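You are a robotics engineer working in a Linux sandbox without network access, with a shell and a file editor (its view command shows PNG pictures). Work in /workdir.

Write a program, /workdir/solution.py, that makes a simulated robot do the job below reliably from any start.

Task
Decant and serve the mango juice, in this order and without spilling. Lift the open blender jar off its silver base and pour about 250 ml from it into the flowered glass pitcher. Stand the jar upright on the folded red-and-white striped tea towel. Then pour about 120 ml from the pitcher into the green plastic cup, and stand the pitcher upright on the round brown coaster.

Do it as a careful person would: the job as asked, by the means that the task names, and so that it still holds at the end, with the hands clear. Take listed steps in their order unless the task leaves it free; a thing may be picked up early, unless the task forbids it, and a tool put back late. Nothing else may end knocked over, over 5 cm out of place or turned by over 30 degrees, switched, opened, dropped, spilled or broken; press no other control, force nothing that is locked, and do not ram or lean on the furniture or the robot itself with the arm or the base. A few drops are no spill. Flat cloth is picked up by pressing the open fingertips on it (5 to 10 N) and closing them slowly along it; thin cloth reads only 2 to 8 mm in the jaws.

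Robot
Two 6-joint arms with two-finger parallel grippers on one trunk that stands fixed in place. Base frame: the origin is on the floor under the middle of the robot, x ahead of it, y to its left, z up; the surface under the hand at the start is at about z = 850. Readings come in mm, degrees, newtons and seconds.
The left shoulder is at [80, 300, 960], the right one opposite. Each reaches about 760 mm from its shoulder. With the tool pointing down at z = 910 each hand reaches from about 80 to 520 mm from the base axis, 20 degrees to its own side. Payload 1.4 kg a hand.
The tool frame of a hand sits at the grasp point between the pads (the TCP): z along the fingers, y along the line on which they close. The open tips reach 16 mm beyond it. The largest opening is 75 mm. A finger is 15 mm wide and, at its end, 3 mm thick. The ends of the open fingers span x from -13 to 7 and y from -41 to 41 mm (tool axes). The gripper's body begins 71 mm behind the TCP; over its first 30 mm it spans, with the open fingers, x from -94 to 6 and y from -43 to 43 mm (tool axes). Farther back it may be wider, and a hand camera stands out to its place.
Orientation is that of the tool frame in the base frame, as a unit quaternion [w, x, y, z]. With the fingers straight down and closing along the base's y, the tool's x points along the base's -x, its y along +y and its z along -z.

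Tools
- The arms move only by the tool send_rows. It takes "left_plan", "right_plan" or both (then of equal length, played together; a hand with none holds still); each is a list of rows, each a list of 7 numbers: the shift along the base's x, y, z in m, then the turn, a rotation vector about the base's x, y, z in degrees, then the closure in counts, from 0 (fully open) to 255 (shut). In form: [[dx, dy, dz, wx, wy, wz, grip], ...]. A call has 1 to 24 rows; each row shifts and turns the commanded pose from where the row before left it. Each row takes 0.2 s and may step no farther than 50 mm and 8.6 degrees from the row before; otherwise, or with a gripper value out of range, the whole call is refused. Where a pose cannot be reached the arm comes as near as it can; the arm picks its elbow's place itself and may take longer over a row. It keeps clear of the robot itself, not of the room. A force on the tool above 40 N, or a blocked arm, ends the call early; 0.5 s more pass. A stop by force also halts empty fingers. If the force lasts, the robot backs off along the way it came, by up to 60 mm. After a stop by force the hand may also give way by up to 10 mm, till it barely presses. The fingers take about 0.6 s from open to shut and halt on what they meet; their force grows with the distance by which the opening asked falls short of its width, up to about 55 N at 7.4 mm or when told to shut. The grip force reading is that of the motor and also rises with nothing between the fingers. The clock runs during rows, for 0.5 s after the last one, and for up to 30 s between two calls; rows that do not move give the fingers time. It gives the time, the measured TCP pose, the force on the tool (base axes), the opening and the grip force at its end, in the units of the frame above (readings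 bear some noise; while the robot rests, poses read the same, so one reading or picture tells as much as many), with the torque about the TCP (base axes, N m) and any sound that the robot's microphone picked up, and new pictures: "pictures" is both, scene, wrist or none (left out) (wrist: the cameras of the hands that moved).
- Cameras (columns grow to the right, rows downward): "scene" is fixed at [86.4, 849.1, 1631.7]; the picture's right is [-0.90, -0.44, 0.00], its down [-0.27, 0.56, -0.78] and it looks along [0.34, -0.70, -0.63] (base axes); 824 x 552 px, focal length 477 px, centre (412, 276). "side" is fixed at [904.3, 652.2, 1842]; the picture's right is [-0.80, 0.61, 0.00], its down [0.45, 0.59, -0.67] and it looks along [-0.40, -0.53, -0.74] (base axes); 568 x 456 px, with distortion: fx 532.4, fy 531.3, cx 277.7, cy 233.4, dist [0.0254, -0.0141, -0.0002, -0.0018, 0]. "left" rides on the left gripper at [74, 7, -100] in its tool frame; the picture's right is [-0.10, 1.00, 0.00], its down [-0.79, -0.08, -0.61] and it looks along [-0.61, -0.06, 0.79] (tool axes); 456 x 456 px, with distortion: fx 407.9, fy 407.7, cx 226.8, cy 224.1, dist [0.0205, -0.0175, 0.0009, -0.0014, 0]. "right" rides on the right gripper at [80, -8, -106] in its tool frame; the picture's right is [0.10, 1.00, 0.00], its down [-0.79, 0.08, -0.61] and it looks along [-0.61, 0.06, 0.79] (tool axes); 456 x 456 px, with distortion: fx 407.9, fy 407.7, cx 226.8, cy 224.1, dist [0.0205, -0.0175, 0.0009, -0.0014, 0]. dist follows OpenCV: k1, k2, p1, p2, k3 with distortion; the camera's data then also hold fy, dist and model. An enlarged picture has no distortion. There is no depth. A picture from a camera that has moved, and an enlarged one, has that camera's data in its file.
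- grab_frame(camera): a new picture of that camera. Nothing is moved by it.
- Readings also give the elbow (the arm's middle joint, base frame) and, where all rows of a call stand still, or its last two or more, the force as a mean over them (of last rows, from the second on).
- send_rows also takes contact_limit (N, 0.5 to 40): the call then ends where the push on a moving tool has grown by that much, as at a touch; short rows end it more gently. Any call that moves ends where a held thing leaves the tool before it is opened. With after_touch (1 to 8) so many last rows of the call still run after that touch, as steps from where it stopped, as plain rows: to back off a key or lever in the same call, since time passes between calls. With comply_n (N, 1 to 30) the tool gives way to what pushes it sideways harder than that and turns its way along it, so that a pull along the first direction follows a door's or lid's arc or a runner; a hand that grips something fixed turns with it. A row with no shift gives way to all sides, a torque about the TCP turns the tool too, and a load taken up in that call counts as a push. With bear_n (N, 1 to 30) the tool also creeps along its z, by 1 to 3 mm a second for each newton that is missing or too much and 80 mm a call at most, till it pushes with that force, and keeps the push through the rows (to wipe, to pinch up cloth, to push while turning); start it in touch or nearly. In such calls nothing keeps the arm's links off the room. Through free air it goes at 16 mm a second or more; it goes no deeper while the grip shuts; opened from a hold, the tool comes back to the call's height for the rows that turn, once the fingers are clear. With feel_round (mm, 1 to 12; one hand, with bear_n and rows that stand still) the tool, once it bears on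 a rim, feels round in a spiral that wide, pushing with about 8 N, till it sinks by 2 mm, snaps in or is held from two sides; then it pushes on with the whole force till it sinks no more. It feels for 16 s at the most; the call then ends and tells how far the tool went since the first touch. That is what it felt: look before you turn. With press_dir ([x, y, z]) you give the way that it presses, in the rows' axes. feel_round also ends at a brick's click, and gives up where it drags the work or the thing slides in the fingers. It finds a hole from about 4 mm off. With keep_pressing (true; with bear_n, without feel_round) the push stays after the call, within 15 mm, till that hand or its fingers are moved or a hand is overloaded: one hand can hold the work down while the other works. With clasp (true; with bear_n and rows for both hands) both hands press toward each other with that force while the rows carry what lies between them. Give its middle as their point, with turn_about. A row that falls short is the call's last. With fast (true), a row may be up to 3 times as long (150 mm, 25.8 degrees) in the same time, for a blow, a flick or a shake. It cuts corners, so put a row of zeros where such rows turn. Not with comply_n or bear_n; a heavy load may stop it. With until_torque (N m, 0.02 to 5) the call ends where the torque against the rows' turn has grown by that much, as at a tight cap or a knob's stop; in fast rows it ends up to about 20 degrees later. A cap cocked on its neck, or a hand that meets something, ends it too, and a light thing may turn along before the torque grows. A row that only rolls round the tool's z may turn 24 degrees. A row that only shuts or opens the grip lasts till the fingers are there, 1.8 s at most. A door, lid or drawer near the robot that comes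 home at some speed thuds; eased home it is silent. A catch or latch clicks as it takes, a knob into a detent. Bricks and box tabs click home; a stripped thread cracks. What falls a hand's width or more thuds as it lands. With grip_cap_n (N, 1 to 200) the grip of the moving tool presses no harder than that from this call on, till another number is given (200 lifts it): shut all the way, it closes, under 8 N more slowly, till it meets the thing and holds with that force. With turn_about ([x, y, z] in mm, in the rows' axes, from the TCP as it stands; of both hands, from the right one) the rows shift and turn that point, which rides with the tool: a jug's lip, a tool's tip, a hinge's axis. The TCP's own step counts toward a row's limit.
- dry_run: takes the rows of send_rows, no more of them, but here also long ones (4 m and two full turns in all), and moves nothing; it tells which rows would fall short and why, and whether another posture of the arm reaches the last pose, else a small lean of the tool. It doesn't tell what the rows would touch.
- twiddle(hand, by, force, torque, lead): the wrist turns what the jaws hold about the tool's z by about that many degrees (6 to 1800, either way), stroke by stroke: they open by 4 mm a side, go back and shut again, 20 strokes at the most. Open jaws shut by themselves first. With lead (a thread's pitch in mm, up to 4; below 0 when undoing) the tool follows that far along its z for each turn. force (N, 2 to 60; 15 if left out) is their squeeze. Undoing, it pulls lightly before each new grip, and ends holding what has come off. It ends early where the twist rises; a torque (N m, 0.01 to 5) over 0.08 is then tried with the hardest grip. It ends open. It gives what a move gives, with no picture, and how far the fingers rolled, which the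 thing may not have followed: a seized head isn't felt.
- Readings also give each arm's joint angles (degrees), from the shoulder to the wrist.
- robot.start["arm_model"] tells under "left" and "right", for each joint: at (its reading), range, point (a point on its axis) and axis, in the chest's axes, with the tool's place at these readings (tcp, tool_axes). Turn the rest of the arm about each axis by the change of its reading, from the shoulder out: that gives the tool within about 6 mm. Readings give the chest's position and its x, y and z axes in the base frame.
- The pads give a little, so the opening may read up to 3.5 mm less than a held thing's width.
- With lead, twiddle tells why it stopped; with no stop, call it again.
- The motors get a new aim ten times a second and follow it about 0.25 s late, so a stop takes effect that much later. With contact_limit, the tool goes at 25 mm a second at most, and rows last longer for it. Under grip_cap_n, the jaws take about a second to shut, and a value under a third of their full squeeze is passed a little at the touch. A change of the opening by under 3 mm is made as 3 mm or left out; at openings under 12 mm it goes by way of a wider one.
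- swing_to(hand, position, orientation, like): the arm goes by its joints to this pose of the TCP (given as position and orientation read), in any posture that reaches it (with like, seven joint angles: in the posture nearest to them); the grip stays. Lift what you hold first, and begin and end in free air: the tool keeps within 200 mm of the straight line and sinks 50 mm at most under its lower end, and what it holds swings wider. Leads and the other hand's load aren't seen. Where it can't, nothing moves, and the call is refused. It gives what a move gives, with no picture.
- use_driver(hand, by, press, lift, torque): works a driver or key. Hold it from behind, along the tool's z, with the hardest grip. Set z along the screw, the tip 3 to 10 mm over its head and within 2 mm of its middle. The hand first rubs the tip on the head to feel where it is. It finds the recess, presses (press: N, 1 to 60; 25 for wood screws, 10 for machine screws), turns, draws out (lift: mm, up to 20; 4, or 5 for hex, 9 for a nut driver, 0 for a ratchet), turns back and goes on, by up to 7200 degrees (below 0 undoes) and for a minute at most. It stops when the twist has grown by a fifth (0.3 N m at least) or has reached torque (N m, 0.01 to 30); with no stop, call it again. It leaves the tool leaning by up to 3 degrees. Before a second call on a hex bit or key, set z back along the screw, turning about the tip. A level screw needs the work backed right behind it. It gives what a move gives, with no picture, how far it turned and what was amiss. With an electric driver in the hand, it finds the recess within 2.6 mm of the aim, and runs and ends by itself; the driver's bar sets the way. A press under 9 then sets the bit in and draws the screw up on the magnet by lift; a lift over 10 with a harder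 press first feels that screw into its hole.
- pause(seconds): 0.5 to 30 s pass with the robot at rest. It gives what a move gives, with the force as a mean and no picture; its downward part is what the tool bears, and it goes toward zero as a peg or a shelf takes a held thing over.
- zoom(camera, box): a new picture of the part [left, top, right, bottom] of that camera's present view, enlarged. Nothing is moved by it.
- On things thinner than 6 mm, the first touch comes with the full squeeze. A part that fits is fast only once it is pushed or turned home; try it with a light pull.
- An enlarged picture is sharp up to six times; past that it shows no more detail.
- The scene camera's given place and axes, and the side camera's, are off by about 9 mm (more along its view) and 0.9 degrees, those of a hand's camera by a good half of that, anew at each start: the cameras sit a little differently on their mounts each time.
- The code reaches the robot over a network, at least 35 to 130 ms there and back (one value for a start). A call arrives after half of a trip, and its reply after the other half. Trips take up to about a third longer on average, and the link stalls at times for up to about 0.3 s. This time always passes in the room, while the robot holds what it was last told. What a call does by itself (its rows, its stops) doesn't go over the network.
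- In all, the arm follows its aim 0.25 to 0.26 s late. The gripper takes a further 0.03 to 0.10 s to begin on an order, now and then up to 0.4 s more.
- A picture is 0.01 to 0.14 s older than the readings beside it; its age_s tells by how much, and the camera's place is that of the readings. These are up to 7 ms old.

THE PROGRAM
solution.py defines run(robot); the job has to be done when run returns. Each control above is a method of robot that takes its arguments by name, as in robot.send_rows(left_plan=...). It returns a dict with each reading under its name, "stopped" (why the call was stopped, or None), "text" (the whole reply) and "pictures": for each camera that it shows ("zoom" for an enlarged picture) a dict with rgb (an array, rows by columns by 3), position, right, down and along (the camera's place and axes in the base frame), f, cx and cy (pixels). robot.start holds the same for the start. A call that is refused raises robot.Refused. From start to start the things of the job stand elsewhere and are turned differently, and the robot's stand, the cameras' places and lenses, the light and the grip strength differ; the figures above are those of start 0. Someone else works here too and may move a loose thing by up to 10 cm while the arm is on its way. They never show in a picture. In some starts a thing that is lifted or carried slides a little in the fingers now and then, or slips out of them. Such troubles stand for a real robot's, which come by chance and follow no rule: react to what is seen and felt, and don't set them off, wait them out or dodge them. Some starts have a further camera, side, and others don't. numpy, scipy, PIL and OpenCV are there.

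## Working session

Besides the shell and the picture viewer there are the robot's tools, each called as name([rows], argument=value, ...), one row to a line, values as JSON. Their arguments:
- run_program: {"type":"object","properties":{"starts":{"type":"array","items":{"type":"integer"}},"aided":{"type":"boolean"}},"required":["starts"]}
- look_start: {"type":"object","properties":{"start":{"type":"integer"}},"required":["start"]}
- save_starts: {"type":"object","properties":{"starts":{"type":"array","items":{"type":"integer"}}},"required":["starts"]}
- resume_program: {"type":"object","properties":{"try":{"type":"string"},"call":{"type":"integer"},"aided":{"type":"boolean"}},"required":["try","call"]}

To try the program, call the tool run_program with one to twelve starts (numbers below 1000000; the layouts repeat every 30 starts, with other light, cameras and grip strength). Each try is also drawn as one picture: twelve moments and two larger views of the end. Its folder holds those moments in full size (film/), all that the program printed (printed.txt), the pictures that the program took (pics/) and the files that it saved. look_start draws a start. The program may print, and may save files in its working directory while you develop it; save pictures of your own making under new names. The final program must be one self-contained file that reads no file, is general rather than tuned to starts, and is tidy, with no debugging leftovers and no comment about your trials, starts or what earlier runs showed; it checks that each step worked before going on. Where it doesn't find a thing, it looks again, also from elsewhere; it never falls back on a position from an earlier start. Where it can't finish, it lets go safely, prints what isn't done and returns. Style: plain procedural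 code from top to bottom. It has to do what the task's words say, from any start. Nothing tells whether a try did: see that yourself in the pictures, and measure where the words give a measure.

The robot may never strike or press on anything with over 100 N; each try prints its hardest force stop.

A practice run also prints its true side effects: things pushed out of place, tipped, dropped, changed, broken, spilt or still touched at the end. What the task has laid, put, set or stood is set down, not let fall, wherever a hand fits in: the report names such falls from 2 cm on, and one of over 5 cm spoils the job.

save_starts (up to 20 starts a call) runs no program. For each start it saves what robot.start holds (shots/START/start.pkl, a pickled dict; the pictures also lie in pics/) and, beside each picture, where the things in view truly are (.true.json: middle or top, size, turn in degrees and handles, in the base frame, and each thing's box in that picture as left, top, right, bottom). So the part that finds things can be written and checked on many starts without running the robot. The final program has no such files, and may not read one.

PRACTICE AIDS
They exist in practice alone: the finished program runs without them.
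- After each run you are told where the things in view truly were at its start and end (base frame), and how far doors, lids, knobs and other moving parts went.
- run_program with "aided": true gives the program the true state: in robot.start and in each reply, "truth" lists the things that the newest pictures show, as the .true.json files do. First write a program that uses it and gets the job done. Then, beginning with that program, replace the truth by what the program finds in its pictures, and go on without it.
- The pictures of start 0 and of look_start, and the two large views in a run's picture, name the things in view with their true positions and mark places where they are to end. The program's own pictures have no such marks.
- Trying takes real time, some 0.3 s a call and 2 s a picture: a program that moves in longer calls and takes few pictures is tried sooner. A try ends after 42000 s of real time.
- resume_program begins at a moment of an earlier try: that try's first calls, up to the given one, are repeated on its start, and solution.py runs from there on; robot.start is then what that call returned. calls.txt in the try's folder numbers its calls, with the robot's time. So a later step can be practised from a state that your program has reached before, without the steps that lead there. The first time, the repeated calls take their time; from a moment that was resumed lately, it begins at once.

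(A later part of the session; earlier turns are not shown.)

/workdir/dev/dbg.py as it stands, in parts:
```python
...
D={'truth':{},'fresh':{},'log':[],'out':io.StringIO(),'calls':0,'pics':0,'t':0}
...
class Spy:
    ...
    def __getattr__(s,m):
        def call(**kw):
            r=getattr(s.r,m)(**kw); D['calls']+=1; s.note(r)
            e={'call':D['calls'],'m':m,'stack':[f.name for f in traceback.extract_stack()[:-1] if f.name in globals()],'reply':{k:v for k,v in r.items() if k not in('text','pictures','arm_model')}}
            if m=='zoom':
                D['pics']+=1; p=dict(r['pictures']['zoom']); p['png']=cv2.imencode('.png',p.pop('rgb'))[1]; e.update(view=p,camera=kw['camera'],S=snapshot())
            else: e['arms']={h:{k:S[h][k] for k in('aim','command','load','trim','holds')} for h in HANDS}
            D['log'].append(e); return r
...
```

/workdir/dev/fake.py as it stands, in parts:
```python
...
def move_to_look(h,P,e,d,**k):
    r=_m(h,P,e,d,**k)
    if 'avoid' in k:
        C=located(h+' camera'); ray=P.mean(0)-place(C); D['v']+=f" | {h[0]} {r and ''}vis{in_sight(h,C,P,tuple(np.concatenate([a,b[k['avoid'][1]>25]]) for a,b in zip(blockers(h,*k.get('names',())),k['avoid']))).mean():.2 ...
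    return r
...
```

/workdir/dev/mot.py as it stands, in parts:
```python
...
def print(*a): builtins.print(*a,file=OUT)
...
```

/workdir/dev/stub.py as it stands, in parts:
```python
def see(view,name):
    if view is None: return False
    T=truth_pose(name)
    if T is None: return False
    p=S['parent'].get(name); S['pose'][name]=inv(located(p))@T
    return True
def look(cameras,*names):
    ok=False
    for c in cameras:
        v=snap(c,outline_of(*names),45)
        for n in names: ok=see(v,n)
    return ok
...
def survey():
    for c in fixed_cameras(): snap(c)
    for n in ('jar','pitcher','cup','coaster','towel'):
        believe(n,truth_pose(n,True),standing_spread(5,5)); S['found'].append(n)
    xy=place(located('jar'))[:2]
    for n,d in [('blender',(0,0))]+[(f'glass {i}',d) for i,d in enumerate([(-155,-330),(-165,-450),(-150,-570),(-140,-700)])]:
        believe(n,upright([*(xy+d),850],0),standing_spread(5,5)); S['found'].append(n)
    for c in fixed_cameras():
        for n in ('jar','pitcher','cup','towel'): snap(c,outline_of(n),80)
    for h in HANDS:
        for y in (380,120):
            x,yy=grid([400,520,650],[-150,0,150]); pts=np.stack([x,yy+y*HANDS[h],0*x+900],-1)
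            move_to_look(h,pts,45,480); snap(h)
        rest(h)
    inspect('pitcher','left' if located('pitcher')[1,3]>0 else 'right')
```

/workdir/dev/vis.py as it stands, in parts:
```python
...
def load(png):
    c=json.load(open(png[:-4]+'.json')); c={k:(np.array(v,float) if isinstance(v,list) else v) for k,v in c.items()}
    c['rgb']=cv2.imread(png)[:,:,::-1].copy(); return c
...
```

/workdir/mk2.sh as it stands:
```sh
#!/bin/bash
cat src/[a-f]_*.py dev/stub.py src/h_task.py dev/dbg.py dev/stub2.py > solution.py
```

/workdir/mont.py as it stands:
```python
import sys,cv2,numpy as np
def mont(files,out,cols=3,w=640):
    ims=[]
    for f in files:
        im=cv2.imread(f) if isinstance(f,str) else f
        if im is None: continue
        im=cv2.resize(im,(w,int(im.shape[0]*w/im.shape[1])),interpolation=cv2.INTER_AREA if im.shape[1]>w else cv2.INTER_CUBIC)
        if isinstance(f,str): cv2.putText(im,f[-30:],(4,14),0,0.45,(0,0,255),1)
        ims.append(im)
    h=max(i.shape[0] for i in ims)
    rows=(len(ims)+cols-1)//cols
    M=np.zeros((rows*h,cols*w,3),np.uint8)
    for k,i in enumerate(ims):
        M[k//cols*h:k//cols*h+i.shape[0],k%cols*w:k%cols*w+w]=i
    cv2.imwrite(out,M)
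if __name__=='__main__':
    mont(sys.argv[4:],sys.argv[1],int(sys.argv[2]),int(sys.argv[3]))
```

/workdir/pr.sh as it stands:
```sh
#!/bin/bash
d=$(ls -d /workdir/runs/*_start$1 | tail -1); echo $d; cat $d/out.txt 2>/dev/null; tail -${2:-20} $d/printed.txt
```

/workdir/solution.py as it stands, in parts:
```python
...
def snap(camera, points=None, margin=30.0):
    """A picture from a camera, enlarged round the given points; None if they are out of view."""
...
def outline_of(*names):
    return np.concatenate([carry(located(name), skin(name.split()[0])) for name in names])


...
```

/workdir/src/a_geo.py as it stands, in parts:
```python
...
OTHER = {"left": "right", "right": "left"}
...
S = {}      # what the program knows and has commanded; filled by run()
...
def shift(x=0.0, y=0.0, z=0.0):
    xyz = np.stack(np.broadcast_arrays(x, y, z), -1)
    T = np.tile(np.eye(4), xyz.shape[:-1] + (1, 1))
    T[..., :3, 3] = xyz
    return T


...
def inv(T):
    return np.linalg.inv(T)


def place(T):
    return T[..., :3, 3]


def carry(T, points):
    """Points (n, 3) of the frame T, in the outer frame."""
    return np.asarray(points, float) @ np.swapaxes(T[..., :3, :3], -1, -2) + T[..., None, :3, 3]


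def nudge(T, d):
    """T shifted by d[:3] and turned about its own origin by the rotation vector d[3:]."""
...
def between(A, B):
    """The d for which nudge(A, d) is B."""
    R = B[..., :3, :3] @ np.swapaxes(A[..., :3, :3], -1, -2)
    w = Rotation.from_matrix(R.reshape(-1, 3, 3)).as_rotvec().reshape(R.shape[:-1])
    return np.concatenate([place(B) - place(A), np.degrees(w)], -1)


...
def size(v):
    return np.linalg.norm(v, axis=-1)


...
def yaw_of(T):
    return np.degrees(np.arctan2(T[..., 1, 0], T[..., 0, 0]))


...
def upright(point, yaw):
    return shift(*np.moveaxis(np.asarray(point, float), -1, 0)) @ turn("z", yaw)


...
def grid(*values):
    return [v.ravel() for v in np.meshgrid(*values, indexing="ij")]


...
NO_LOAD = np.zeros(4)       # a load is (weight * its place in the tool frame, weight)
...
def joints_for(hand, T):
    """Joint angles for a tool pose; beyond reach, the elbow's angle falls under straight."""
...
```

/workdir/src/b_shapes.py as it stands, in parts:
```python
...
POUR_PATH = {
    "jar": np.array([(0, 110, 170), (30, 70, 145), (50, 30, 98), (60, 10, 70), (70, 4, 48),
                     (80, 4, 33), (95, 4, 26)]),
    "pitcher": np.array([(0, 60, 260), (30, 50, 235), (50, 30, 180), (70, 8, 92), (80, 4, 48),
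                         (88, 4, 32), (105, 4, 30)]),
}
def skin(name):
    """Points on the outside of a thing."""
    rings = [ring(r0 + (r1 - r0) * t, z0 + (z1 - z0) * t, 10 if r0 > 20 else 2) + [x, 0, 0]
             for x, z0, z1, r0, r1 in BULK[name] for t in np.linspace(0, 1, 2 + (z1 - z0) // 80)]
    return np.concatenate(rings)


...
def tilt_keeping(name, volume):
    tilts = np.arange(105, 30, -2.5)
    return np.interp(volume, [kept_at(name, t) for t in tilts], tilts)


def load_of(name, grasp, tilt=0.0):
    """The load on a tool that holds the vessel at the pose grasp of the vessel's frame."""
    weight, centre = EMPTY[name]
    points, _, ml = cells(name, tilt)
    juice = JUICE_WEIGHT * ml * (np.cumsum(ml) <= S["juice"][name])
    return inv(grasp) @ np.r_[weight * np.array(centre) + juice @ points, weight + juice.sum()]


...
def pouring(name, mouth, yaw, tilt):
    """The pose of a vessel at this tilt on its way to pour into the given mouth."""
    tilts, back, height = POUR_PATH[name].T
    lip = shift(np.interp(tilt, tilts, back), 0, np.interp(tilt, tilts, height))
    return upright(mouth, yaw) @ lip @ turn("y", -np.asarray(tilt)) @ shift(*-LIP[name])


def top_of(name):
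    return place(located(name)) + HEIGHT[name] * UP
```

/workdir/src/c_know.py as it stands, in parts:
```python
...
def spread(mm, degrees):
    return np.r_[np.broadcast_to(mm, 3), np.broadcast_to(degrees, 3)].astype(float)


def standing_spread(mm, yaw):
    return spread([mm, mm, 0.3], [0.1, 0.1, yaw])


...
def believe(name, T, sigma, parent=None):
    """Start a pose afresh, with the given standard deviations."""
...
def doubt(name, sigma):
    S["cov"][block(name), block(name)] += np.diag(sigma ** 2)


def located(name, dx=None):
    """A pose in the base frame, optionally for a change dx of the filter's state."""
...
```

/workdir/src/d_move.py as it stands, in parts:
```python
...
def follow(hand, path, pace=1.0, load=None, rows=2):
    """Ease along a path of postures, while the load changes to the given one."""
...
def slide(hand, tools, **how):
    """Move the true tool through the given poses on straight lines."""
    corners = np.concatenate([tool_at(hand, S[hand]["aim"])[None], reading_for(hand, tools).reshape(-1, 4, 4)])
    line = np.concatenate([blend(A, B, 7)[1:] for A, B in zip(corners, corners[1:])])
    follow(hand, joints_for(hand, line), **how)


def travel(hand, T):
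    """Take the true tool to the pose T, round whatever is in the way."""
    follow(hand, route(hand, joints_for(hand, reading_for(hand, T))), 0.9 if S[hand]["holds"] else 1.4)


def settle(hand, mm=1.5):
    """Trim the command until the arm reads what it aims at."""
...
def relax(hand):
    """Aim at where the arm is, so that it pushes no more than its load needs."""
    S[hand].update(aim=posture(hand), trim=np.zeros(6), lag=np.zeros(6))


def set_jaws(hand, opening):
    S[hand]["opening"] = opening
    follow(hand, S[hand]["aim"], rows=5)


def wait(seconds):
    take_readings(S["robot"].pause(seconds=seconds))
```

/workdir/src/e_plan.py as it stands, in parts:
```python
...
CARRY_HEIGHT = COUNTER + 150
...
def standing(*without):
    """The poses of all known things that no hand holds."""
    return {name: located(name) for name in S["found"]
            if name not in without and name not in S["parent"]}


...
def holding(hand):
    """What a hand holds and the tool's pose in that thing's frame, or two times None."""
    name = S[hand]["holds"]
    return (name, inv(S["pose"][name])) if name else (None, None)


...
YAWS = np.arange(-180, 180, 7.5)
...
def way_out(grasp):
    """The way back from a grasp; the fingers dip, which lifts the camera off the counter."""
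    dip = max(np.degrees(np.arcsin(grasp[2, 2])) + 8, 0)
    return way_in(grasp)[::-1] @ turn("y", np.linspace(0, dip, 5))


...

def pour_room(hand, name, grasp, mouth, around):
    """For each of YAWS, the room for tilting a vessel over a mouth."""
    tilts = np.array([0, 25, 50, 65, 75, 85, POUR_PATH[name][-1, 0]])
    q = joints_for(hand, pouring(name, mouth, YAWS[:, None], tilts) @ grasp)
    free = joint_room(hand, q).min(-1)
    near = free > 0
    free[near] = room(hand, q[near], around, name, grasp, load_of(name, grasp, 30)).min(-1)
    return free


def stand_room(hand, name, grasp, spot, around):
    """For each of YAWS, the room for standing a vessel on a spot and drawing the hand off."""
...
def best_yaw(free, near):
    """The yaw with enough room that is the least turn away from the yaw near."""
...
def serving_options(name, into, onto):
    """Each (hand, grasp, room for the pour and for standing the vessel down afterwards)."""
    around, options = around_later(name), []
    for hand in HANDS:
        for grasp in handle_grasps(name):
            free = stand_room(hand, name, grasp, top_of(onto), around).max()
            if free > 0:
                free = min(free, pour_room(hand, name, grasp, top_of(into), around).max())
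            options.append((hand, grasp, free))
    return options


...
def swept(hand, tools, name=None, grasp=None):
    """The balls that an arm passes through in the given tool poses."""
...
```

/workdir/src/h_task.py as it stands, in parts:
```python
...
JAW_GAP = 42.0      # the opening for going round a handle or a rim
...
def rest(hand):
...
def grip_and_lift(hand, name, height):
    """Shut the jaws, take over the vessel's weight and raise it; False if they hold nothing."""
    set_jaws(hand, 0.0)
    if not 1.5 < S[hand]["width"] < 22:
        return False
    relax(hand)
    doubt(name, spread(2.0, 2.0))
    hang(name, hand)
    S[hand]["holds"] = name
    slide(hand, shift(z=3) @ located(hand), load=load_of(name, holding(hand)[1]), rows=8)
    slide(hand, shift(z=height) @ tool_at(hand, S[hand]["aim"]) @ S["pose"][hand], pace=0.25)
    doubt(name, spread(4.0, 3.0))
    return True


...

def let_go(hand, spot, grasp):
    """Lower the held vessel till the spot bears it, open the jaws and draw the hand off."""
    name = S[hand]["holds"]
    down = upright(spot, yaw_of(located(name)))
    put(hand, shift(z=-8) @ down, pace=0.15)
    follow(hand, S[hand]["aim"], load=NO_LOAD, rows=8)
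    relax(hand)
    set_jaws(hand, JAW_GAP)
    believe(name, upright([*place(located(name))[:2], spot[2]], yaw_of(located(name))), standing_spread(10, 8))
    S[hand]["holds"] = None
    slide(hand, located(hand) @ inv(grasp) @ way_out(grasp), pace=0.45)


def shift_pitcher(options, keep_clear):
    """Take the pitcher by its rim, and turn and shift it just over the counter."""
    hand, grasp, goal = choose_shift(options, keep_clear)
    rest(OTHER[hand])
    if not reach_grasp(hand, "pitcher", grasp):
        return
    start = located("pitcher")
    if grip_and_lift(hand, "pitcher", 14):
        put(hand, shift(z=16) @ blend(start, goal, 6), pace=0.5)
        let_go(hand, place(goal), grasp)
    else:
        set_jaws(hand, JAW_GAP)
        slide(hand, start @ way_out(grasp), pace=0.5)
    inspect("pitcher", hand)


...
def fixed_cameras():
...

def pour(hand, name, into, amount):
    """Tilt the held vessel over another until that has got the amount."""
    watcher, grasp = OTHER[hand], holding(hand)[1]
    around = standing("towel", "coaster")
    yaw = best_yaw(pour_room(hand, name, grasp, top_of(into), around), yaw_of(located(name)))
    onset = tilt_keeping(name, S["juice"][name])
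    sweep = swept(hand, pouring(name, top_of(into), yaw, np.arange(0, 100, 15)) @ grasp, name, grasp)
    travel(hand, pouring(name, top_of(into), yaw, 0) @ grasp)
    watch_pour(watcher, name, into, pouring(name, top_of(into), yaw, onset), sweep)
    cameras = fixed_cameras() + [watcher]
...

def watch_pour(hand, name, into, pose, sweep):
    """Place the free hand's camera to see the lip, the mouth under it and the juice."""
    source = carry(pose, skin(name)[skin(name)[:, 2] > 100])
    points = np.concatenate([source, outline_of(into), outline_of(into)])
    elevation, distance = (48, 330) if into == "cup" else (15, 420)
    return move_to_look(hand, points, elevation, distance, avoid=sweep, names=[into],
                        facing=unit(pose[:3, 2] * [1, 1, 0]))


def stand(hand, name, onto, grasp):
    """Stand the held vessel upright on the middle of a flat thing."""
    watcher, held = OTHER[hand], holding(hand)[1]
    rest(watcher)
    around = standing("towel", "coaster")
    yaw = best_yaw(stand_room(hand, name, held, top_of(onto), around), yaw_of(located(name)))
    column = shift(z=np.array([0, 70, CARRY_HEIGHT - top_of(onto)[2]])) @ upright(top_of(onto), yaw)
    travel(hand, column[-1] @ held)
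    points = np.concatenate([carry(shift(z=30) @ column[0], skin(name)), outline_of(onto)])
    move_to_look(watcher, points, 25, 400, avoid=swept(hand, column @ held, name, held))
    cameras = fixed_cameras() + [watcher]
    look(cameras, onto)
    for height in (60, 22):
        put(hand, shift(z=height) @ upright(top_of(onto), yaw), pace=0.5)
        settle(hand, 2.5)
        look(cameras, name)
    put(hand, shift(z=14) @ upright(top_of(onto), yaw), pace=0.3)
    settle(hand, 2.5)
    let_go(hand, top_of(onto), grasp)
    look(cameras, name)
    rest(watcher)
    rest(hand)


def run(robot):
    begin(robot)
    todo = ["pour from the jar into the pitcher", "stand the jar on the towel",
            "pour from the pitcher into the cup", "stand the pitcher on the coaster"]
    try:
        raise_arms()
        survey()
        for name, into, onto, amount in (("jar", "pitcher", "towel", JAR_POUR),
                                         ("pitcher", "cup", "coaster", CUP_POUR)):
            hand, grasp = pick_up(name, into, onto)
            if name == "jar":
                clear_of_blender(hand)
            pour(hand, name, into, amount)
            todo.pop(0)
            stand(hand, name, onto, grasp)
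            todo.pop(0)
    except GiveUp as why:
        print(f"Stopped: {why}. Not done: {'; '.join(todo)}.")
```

View /workdir/runs/011_start0/film.png

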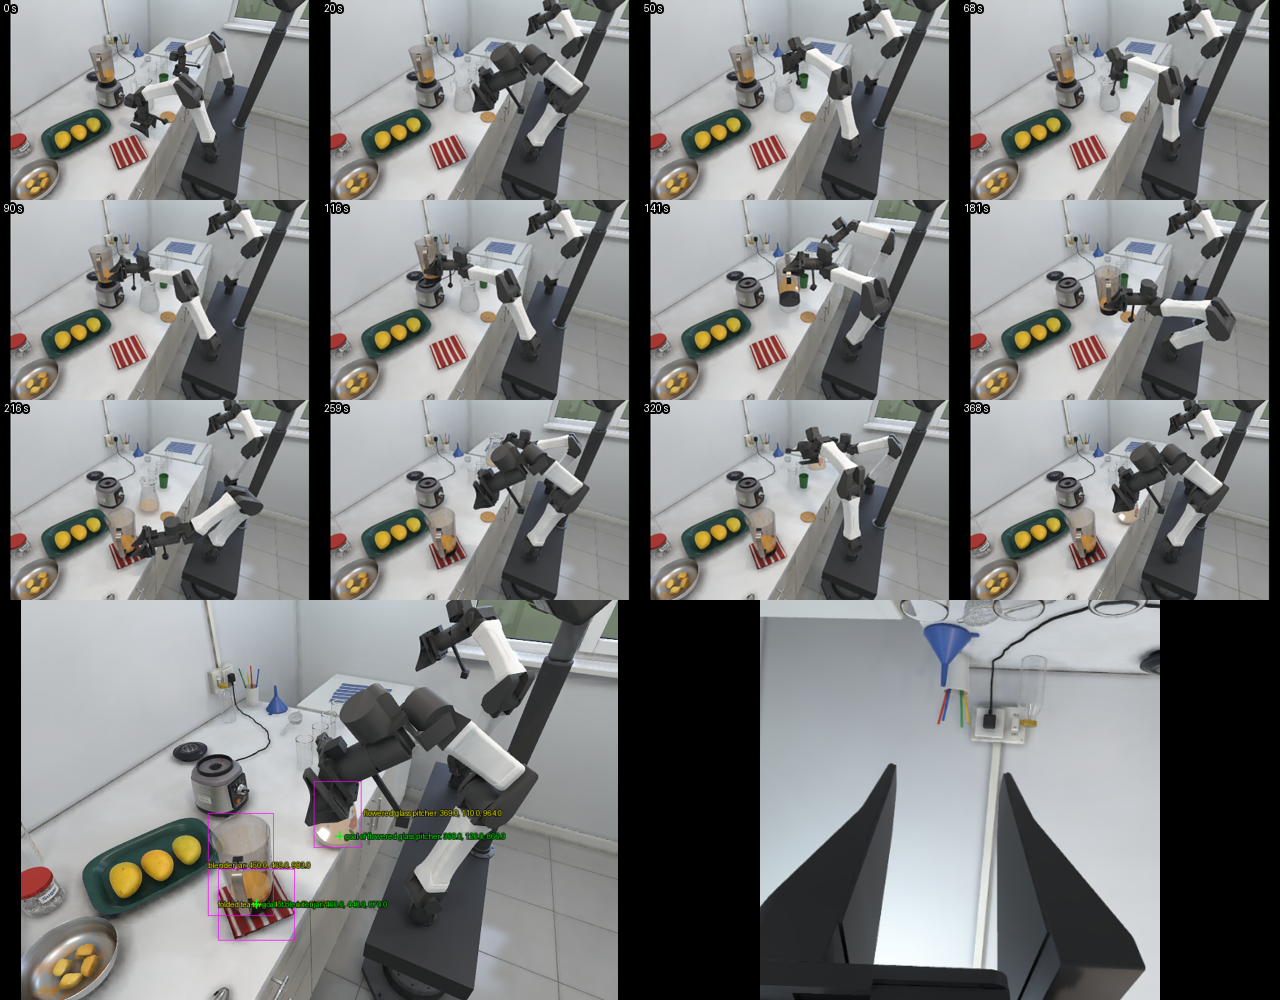

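```bash
cd /workdir; ./pr.sh 0 3; ./pr.sh 3 3 | tail -32; du -sh runs/011*
```

```text
/workdir/runs/011_start0
[2 t8] > survey
[12 t8] > move_to_look left 45 480
[14 t14] > move_to_look left 45 480
[17 t20] > move_to_look right 45 480
[19 t25] > move_to_look right 45 480
[22 t34] > inspect pitcher left
[22 t34] > move_to_look left 35 340
[26 t38] > pick_up jar pitcher towel
[26 t38] > shift_pitcher
[26 t38] > reach_grasp left pitcher
[43 t58] > grip_and_lift left pitcher 14
[46 t64]    width 7.0 qerr [ 0.  -0.9  1.  -1.3  0.3 -0.3]
[47 t68] > let_go left
[51 t76] > inspect pitcher left
[51 t76] > move_to_look left 35 340
[53 t78]    see scene pitcher [ 1. -7.  0.  0.  0. -6.] tilt 0.0
[55 t78] > inspect jar left
[55 t78] > move_to_look left 20 340
[59 t84] > reach_grasp left jar
[80 t108] > grip_and_lift left jar 22.0
[83 t114]    width 12.6 qerr [ 0.  -1.   1.1 -0.9 -0.2  0.8]
[84 t116] > pour left jar pitcher 250.0
[85 t120] > move_to_look right 15 420
[87 t126]    see scene jar [-10.   7.  -9.   3.   4.  -0.] tilt 3.8
[91 t130]    see scene jar [ 1. -2.  2. -0.  0. -0.] tilt 43.9
[95 t133]    see scene jar [ 4.  1.  0.  1. -1. -1.] tilt 59.9
[99 t134]    see scene jar [ 3.  1. -0. -0. -1. -1.] tilt 66.0
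[101 t134]    see right jar [-4. -1.  0. -0.  1.  1.] tilt 66.1
[104 t139]    see right jar [ 4.  0. -0.  0. -0. -1.] tilt 68.7
[107 t143]    see right jar [ 0. -4. -7. -3. -2.  1.] tilt 66.9
[116 t155]    see right jar [ 5.  3.  1.  0. -0. -3.] tilt 77.1
[119 t159]    see right jar [-4. -3. -1. -0.  0.  2.] tilt 79.0
[125 t168]    see scene jar [-4. -1.  0. -0.  0.  2.] tilt 71.7
[130 t176] > stand left jar towel
[132 t184] > move_to_look right 25 400
[142 t196]    see scene jar [  0.  -2. -12.  -1.  -3.  -3.] tilt 2.9
[150 t201] > let_go left
[155 t209]    see scene jar [ 3. -2.  0.  0.  0. -1.] tilt 0.0
[160 t221] > pick_up pitcher cup coaster
[160 t221] > inspect pitcher right
[160 t221] > move_to_look right 35 340
[164 t226] > reach_grasp right pitcher
[177 t241] > grip_and_lift right pitcher 150.0
[181 t252]    width 12.9 qerr [-0.1 -0.6 -0.2 -1.9 -0.   1.2]
[181 t252] > pour right pitcher cup 120.0
[183 t259] > move_to_look left 48 330
[186 t266]    see scene pitcher [ 0. -5. -7. -3.  2.  2.] tilt 3.0
[193 t274]    see scene pitcher [ 4.  6.  1. -1. -0. -1.] tilt 56.3
[232 t320] > stand right pitcher coaster
[235 t331] > move_to_look left 25 400
[244 t342]    see scene pitcher [-10. -10. -14.  -2.   5.  -4.] tilt 6.0
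[253 t346] > let_go right
[263 t368] cpu 12 real 2001 pics 108
/workdir/runs/011_start3
[2 t8] > survey
[12 t8] > move_to_look left 45 480
[14 t14] > move_to_look left 45 480
[17 t22] > move_to_look right 45 480
[19 t24] > move_to_look right 45 480
[22 t33] > inspect pitcher left
[22 t33] > move_to_look left 35 340
[26 t37] > pick_up jar pitcher towel
[26 t37] > inspect jar left
[26 t37] > move_to_look left 20 340
[30 t42] > reach_grasp left jar
[50 t65] > grip_and_lift left jar 22.0
[53 t71]    width 11.5 qerr [ 0.   0.  -0.9  0.3 -0.   0.8]
[54 t74] > pour left jar pitcher 250.0
[55 t78] > move_to_look right 15 420
[57 t82]    see scene jar [-33. -11. -19.  -7.  14.  -1.] tilt 14.9
[61 t88]    see scene jar [-5. -1.  0. -1.  1.  3.] tilt 43.1
[80 t106]    see right jar [ 2.  3.  1.  1. -0. -1.] tilt 73.0
[83 t110]    see right jar [-3. -3. -1. -1.  0.  2.] tilt 73.9
[100 t135] > stand left jar towel
[101 t139] cpu 6 real 1242 pics 47
Stopped: the place is out of reach or too crowded. Not done: stand the jar on the towel; pour from the pitcher into the cup; stand the pitcher on the coaster.
97M	runs/011_start0
48M	runs/011_start3
```

```bash
cd /workdir && cat > dev/lg.py <<'E'
import pickle,glob,cv2,numpy as np,sys
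sys.path.insert(0,'/workdir')
from mont import mont
def logof(d):
    L=pickle.load(open(glob.glob(f'/workdir/runs/{d}*')[0]+'/log.pkl','rb')); return L
def bgr(e): return cv2.imdecode(e['view']['png'],1)[:,:,::-1].copy()
def lab(e):
    im=bgr(e); cv2.putText(im,f"{e['call']} {e['camera']} {e['stack'][-3] if len(e['stack'])>2 else ''}",(5,22),0,.7,(0,0,255),2); return im
if __name__=='__main__':
    L=logof(sys.argv[1])['log']; Z=[e for e in L if e['m']=='zoom']
    if len(sys.argv)==2: print(' '.join(f"{e['call']}{e['camera'][:2]}" for e in Z))
    else:
        want=[int(a) for a in sys.argv[4:]]
        mont([lab(e) for e in Z if e['call'] in want],'/workdir/v/m.jpg',int(sys.argv[2]),int(sys.argv[3]))
E
python dev/lg.py 011_start0; ls -la --time-style=full-iso runs/011_start0/pics | sed -n '4,8p;100,104p' | cut -c30-; ls runs/011_start0; head -30 runs/011_start0/calls.txt
```

```text
3sc 4si 5sc 6sc 7sc 8sc 9si 10si 11si 12si 14le 16le 19ri 21ri 24sc 25si 26le 31le 33le 39le 42le 53sc 54si 55le 57sc 58si 59le 65le 67le 73le 78le 87sc 88si 89ri 91sc 92si 93ri 95sc 96si 97ri 99sc 100si 101ri 104ri 107ri 110ri 113ri 116ri 119ri 122ri 125sc 126si 127ri 128ri 135sc 136si 137ri 142sc 143si 144ri 147sc 148si 149ri 155sc 156si 157ri 162sc 163si 164ri 168ri 170ri 174ri 176ri 186sc 187si 188le 193sc 194si 195le 197sc 198si 199le 201sc 202si 203le 206le 209le 212le 215le 218le 221le 224le 227sc 228si 229le 230le 237sc 238si 239le 244sc 245si 246le 250sc 251si 252le 258sc 259si 260le
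73 1970-01-01 00:00:00.000000000 +0000 000_left.json
15 1970-01-01 00:00:00.000000000 +0000 000_left.png
76 1970-01-01 00:00:00.000000000 +0000 000_right.json
32 1970-01-01 00:00:00.000000000 +0000 000_right.png
95 1970-01-01 00:00:00.000000000 +0000 000_scene.json
98 1970-01-01 00:00:00.000000000 +0000 127_zoom.json
82 1970-01-01 00:00:00.000000000 +0000 127_zoom.png
96 1970-01-01 00:00:00.000000000 +0000 130_zoom.json
06 1970-01-01 00:00:00.000000000 +0000 130_zoom.png
99 1970-01-01 00:00:00.000000000 +0000 134_zoom.json
calls.txt
film
film.png
log.pkl
out.txt
pics
printed.txt
solution.py
1 4.2 s send_rows
2 8.4 s send_rows
3 8.5 s zoom
4 8.6 s zoom
5 8.7 s zoom
6 8.8 s zoom
7 8.9 s zoom
8 9.0 s zoom
9 9.2 s zoom
10 9.2 s zoom
11 9.3 s zoom
12 9.4 s zoom
13 13.8 s send_rows
14 13.8 s zoom
15 15.9 s send_rows
16 16.0 s zoom
17 20.2 s send_rows
18 25.1 s send_rows
19 25.2 s zoom
20 28.9 s send_rows
21 28.9 s zoom
22 33.9 s send_rows
23 37.8 s send_rows
24 37.9 s zoom
25 38.0 s zoom
26 38.1 s zoom
27 44.4 s send_rows
28 45.4 s send_rows
29 46.4 s send_rows
30 47.4 s send_rows
```

```bash
cd /workdir && python dev/lg.py 011_start0 4 400 89 101 107 113 116 119 122 128 188 203 209 215 218 224 229 230
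```

```text
(no output)
```

View /workdir/v/m.jpg

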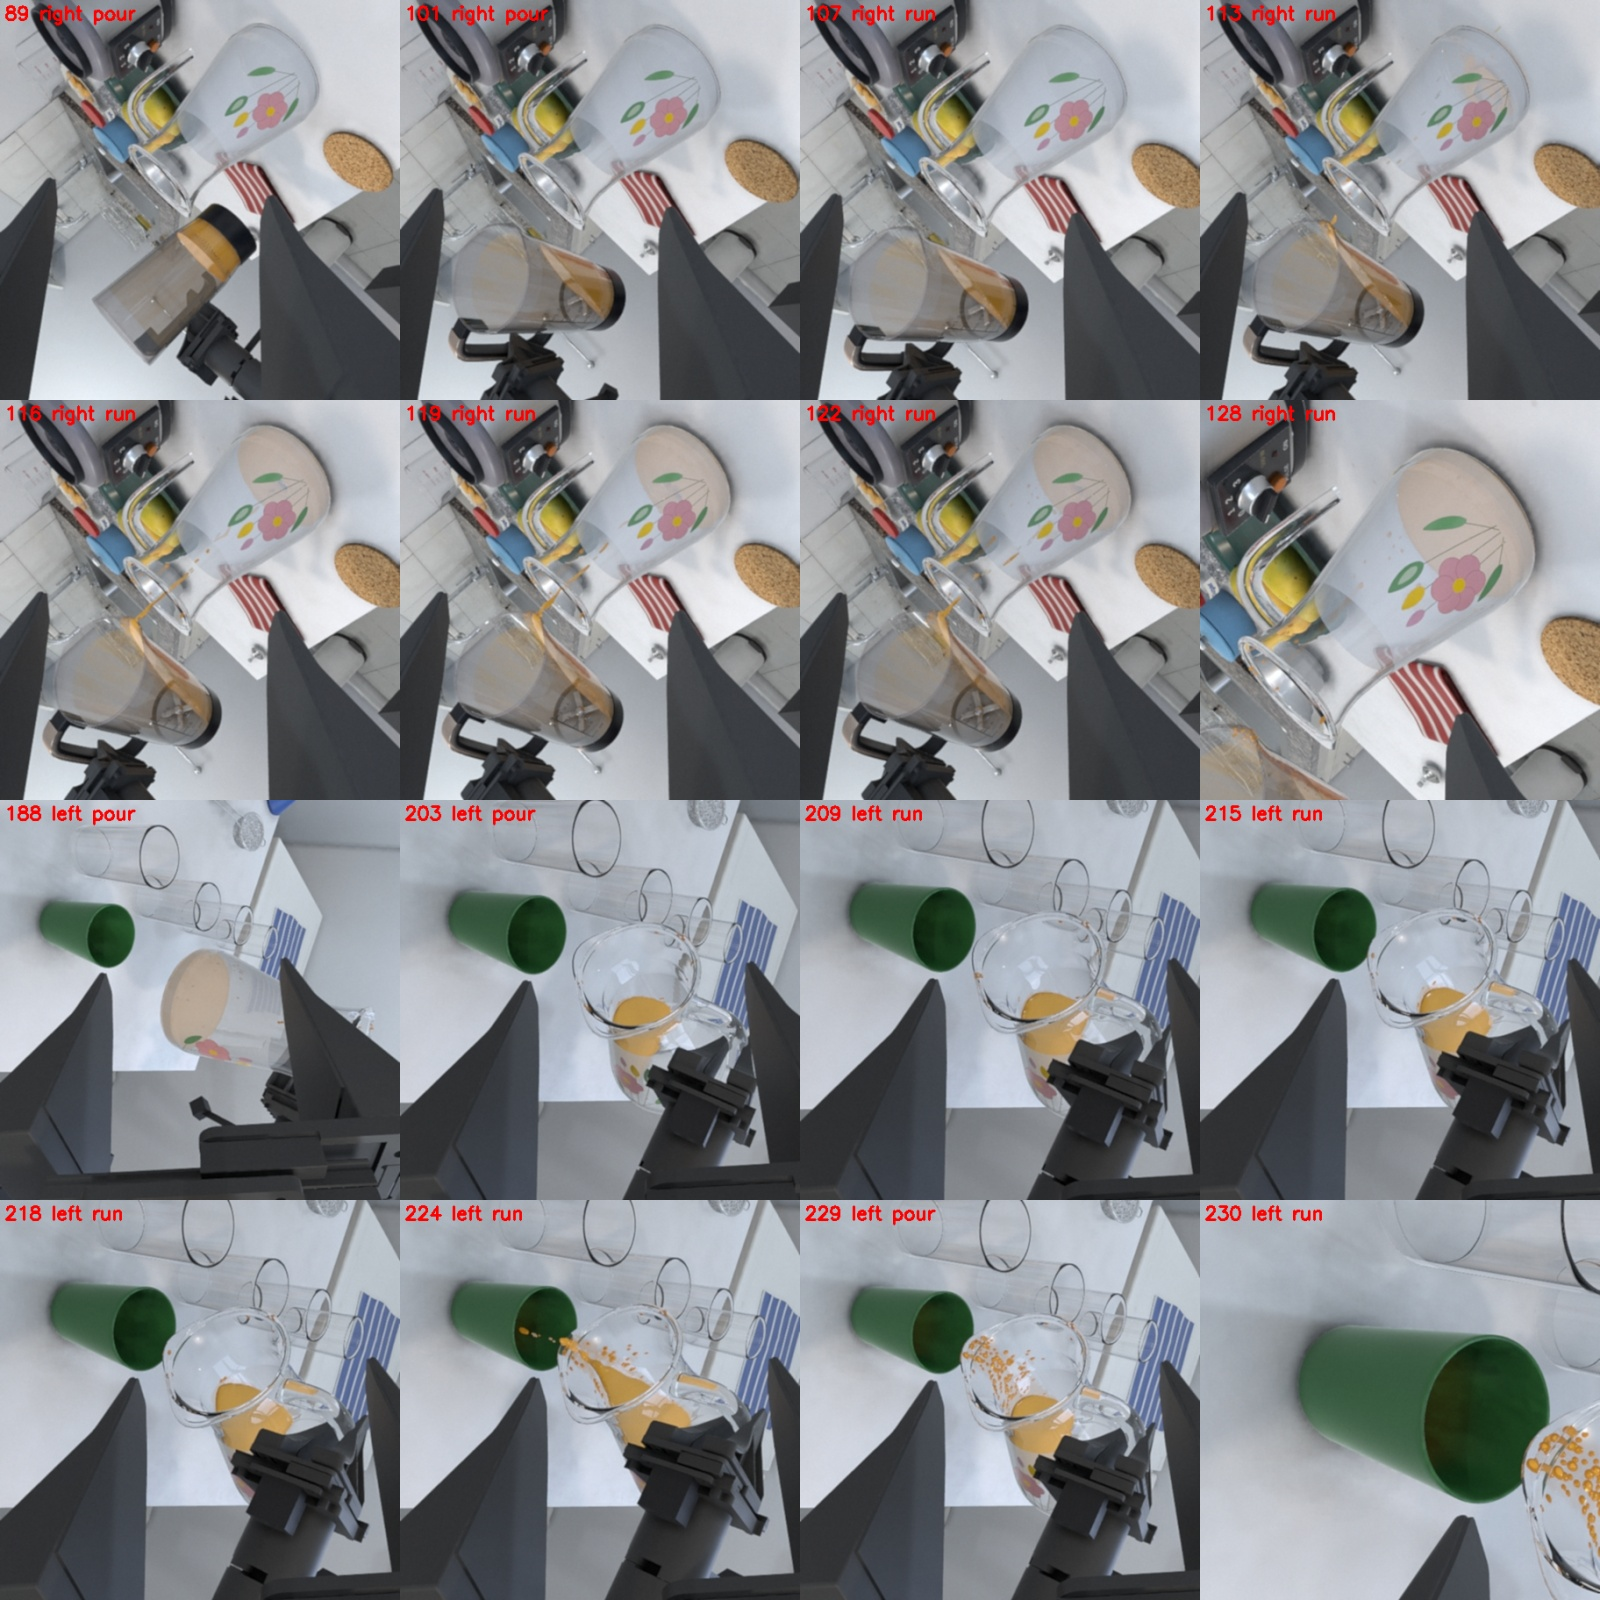

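```bash
cd /workdir && python - <<'E'
import re
def sub(f,a,b,n=1):
    s=open(f).read(); assert a in s,(f,a); open(f,'w').write(s.replace(a,b,n))
sub('src/e_plan.py','''def pour_room(hand, name, grasp, mouth, around):
    """For each of YAWS, the room for tilting a vessel over a mouth."""
    tilts = np.array([0, 25, 50, 65, 75, 85, POUR_PATH[name][-1, 0]])
    q = joints_for(hand, pouring(name, mouth, YAWS[:, None], tilts) @ grasp)
''','''def eased(held, planned, share):
    """A grasp that makes up for a share of a slide by letting the vessel lean on its foot's edge."""
    lean = between(held, planned)[3:5]
    return nudge(np.eye(4), np.multiply.outer(share, np.r_[0, 0, size(lean), lean, 0])) @ held


def pour_tools(name, mouth, yaw, tilts, held, planned):
    """The tool's poses for pouring; the nearer upright, the more the vessel may lean."""
    return pouring(name, mouth, yaw, tilts) @ eased(held, planned, np.clip(1 - tilts / 55, 0, 1))


def pour_room(hand, name, grasp, planned, mouth, around):
    """For each of YAWS, the room for tilting a vessel over a mouth."""
    tilts = np.array([0, 25, 50, 65, 75, 85, POUR_PATH[name][-1, 0]])
    q = joints_for(hand, pour_tools(name, mouth, YAWS[:, None], tilts, grasp, planned))
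''')
sub('src/e_plan.py','pour_room(hand, name, grasp, top_of(into), around)','pour_room(hand, name, grasp, grasp, top_of(into), around)')
s=open('src/h_task.py').read()
a=s.index('def let_go('); b=s.index('def shift_pitcher(')
s=s[:a]+'''def let_go(hand, spot, grasp):
    """Lower the held vessel till the spot bears it, open the jaws and draw the hand off."""
    name = S[hand]["holds"]
    down = upright(spot, yaw_of(located(hand) @ inv(grasp)))
    slide(hand, shift(z=-8) @ down @ grasp, pace=0.15)
    follow(hand, S[hand]["aim"], load=NO_LOAD, rows=8)
    relax(hand)
    set_jaws(hand, JAW_GAP)
    believe(name, upright([*place(located(name))[:2], spot[2]], yaw_of(located(name))), standing_spread(10, 8))
    S[hand]["holds"] = None
    slide(hand, located(hand) @ inv(grasp) @ way_out(grasp), pace=0.45)


'''+s[b:]
s=s.replace('''        let_go(hand, place(goal), grasp)''','''        let_go(hand, place(goal), holding(hand)[1])''')
s=s.replace('''    S[hand]["holds"] = name
''','''    S[hand]["holds"] = name
    look([hand], name)
''')
s=s.replace('''    doubt(name, spread(4.0, 3.0))
''','''    doubt(name, spread(4.0, 3.0))
    look([hand], name)
''')
a=s.index('def pour('); b=s.index('def watch_pour(')
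s=s[:a]+'''def pour(hand, name, into, amount, planned):
    """Tilt the held vessel over another until that has got the amount."""
    watcher, grasp = OTHER[hand], holding(hand)[1]
    around = standing("towel", "coaster")
    yaw = best_yaw(pour_room(hand, name, grasp, planned, top_of(into), around), yaw_of(located(name)))
    onset = tilt_keeping(name, S["juice"][name])
    tools = pour_tools(name, top_of(into), yaw, np.arange(0, 100, 15), grasp, planned)
    travel(hand, tools[0])
    watch_pour(watcher, name, into, pouring(name, top_of(into), yaw, onset), swept(hand, tools, name, grasp))
    cameras = fixed_cameras() + [watcher]

    def tilt_to(tilt, pace):
        tilts = np.linspace(S["tilt"], tilt, 2 + int(abs(tilt - S["tilt"]) / 10))[1:]
        slide(hand, pour_tools(name, top_of(into), yaw, tilts, holding(hand)[1], planned), pace=pace,
              load=load_of(name, holding(hand)[1], tilt))
        S["tilt"] = tilt

    S["tilt"] = 0.0
    look(cameras + [hand], into, name)
    for tilt in (onset - 20, onset - 8):
        tilt_to(tilt, 0.6)
        settle(hand, 3)
        look(cameras, into, name)
    start = S["juice"][name]
    for share in (0.25, 0.6, 0.85, 1.05):
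        tilt = tilt_keeping(name, start - share * amount)
        tilt_to(tilt, 0.25)
        wait(2.0)
        snap(watcher, outline_of(name, into))
        tilt_to(tilt - 7, 0.4)
        wait(1.0)
        see(snap(watcher, outline_of(name, into)), name)
        snap(watcher, outline_of(into))
        S["juice"][into] = share * amount
        S["juice"][name] = start - S["juice"][into]
    look(cameras, into)
    tilt_to(0, 0.7)
    look([hand, watcher], name)


'''+s[b:]
a=s.index('def stand('); b=s.index('def run(')
s=s[:a]+'''def standing_grasp(hand, onto, planned):
    """The yaw and the grasp for standing a vessel down, as nearly upright as the arm has room for."""
    name, held = holding(hand)
    around = standing("towel", "coaster")
    for share in (0, 0.25, 0.5, 0.75, 1):
        free = stand_room(hand, name, eased(held, planned, share), top_of(onto), around)
        if free.max() > 3:
            break
    return best_yaw(free, yaw_of(located(name))), share


def stand(hand, name, onto, planned):
    """Stand the held vessel upright on the middle of a flat thing."""
    watcher = OTHER[hand]
    rest(watcher)
    yaw, share = standing_grasp(hand, onto, planned)
    held = eased(holding(hand)[1], planned, share)
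    column = shift(z=np.array([0, 70, CARRY_HEIGHT - top_of(onto)[2]])) @ upright(top_of(onto), yaw)
    travel(hand, column[-1] @ held)
    points = np.concatenate([carry(shift(z=30) @ column[0], skin(name)), outline_of(onto)])
    move_to_look(watcher, points, 25, 400, avoid=swept(hand, column @ held, name, held))
    cameras = fixed_cameras() + [watcher]
    look(cameras + [hand], onto, name)
    for height in (50, 16):
        held = eased(holding(hand)[1], planned, share)
        slide(hand, shift(z=height) @ upright(top_of(onto), yaw) @ held, pace=0.5)
        settle(hand, 2.5)
        look(cameras, name)
    let_go(hand, top_of(onto), eased(holding(hand)[1], planned, share))
    look(cameras + [hand], name)
    rest(watcher)
    rest(hand)


'''+s[b:]
s=s.replace('pour(hand, name, into, amount)\n','pour(hand, name, into, amount, grasp)\n')
open('src/h_task.py','w').write(s)
sub('dev/stub.py','''        for n in ('jar','pitcher','cup','towel'): snap(c,outline_of(n),80)
''','''        snap(c,outline_of('jar','blender'),60)
        for y in (-330,0,330): snap(c,np.stack(grid([360,700],[y-170,y+170],[850,1000]),-1),20)
''')
sub('dev/stub.py',"        for n in names: ok=see(v,n)","        for n in names: ok=see(v,n) or ok")
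sub('dev/dbg.py',"r=getattr(s.r,m)(**kw);","t1=time.time(); r=getattr(s.r,m)(**kw); t1=time.time()-t1;")
sub('dev/dbg.py',"e={'call':D['calls'],","e={'call':D['calls'],'real':t1,")
E
./mk2.sh && timeout 550 python dev/fake.py 1 2 5 8 10 13 16 18 22 23 27 29 2>&1 | cut -c1-220 | grep -v jump
```

```text
1  | l vis0.97 el19 d521 | l vis0.61 el22 d416 | l vis0.97 el32 d553 | l vis0.94 el26 d410 
2  | r vis0.95 el18 d465 | r vis0.99 el20 d487 | l vis0.84 el28 d450 | l vis0.69 el15 d450 
5  | r vis0.92 el17 d470 | r vis0.92 el20 d413 | r vis0.96 el53 d375 | r vis1.00 el20 d421 
8  | l vis0.97 el18 d539 | l Falsevis0.01 el45 d351 | l vis0.80 el29 d526 | l vis0.70 el25 d422 ['[125 t152] < move_to_look False']
10  | r vis0.91 el22 d411 | r vis0.99 el19 d517 | r vis0.96 el54 d373 | r vis1.00 el20 d355 
13  | r vis0.93 el23 d438 | r vis0.99 el20 d483 | r vis0.97 el44 d352 | r vis0.99 el21 d381 
16  | r vis0.90 el21 d469 | r vis1.00 el31 d500 | l vis0.98 el41 d360 | l vis0.91 el37 d358 
18  | r vis0.97 el16 d479 | r vis0.99 el19 d455 | l vis0.96 el45 d345 | l vis0.94 el23 d357 
22  | l vis0.94 el21 d513 | l Falsevis0.00 el40 d384 | l vis0.80 el34 d529 | l vis0.68 el27 d453 ['[101 t118] < move_to_look False']
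23  | l vis0.97 el13 d535 | l Falsevis0.00 el46 d346 | r vis0.90 el47 d360 | r vis0.96 el19 d341 ['[126 t150] < move_to_look False']
27  | r vis0.94 el21 d484 | r vis0.93 el19 d526 | l vis0.87 el21 d460 | l Falsevis0.00 el43 d358 ['[201 t247] < move_to_look False']
29  | l vis0.96 el25 d535 | l vis0.68 el29 d361 | l vis0.92 el33 d586 | l vis0.95 el23 d410 
```

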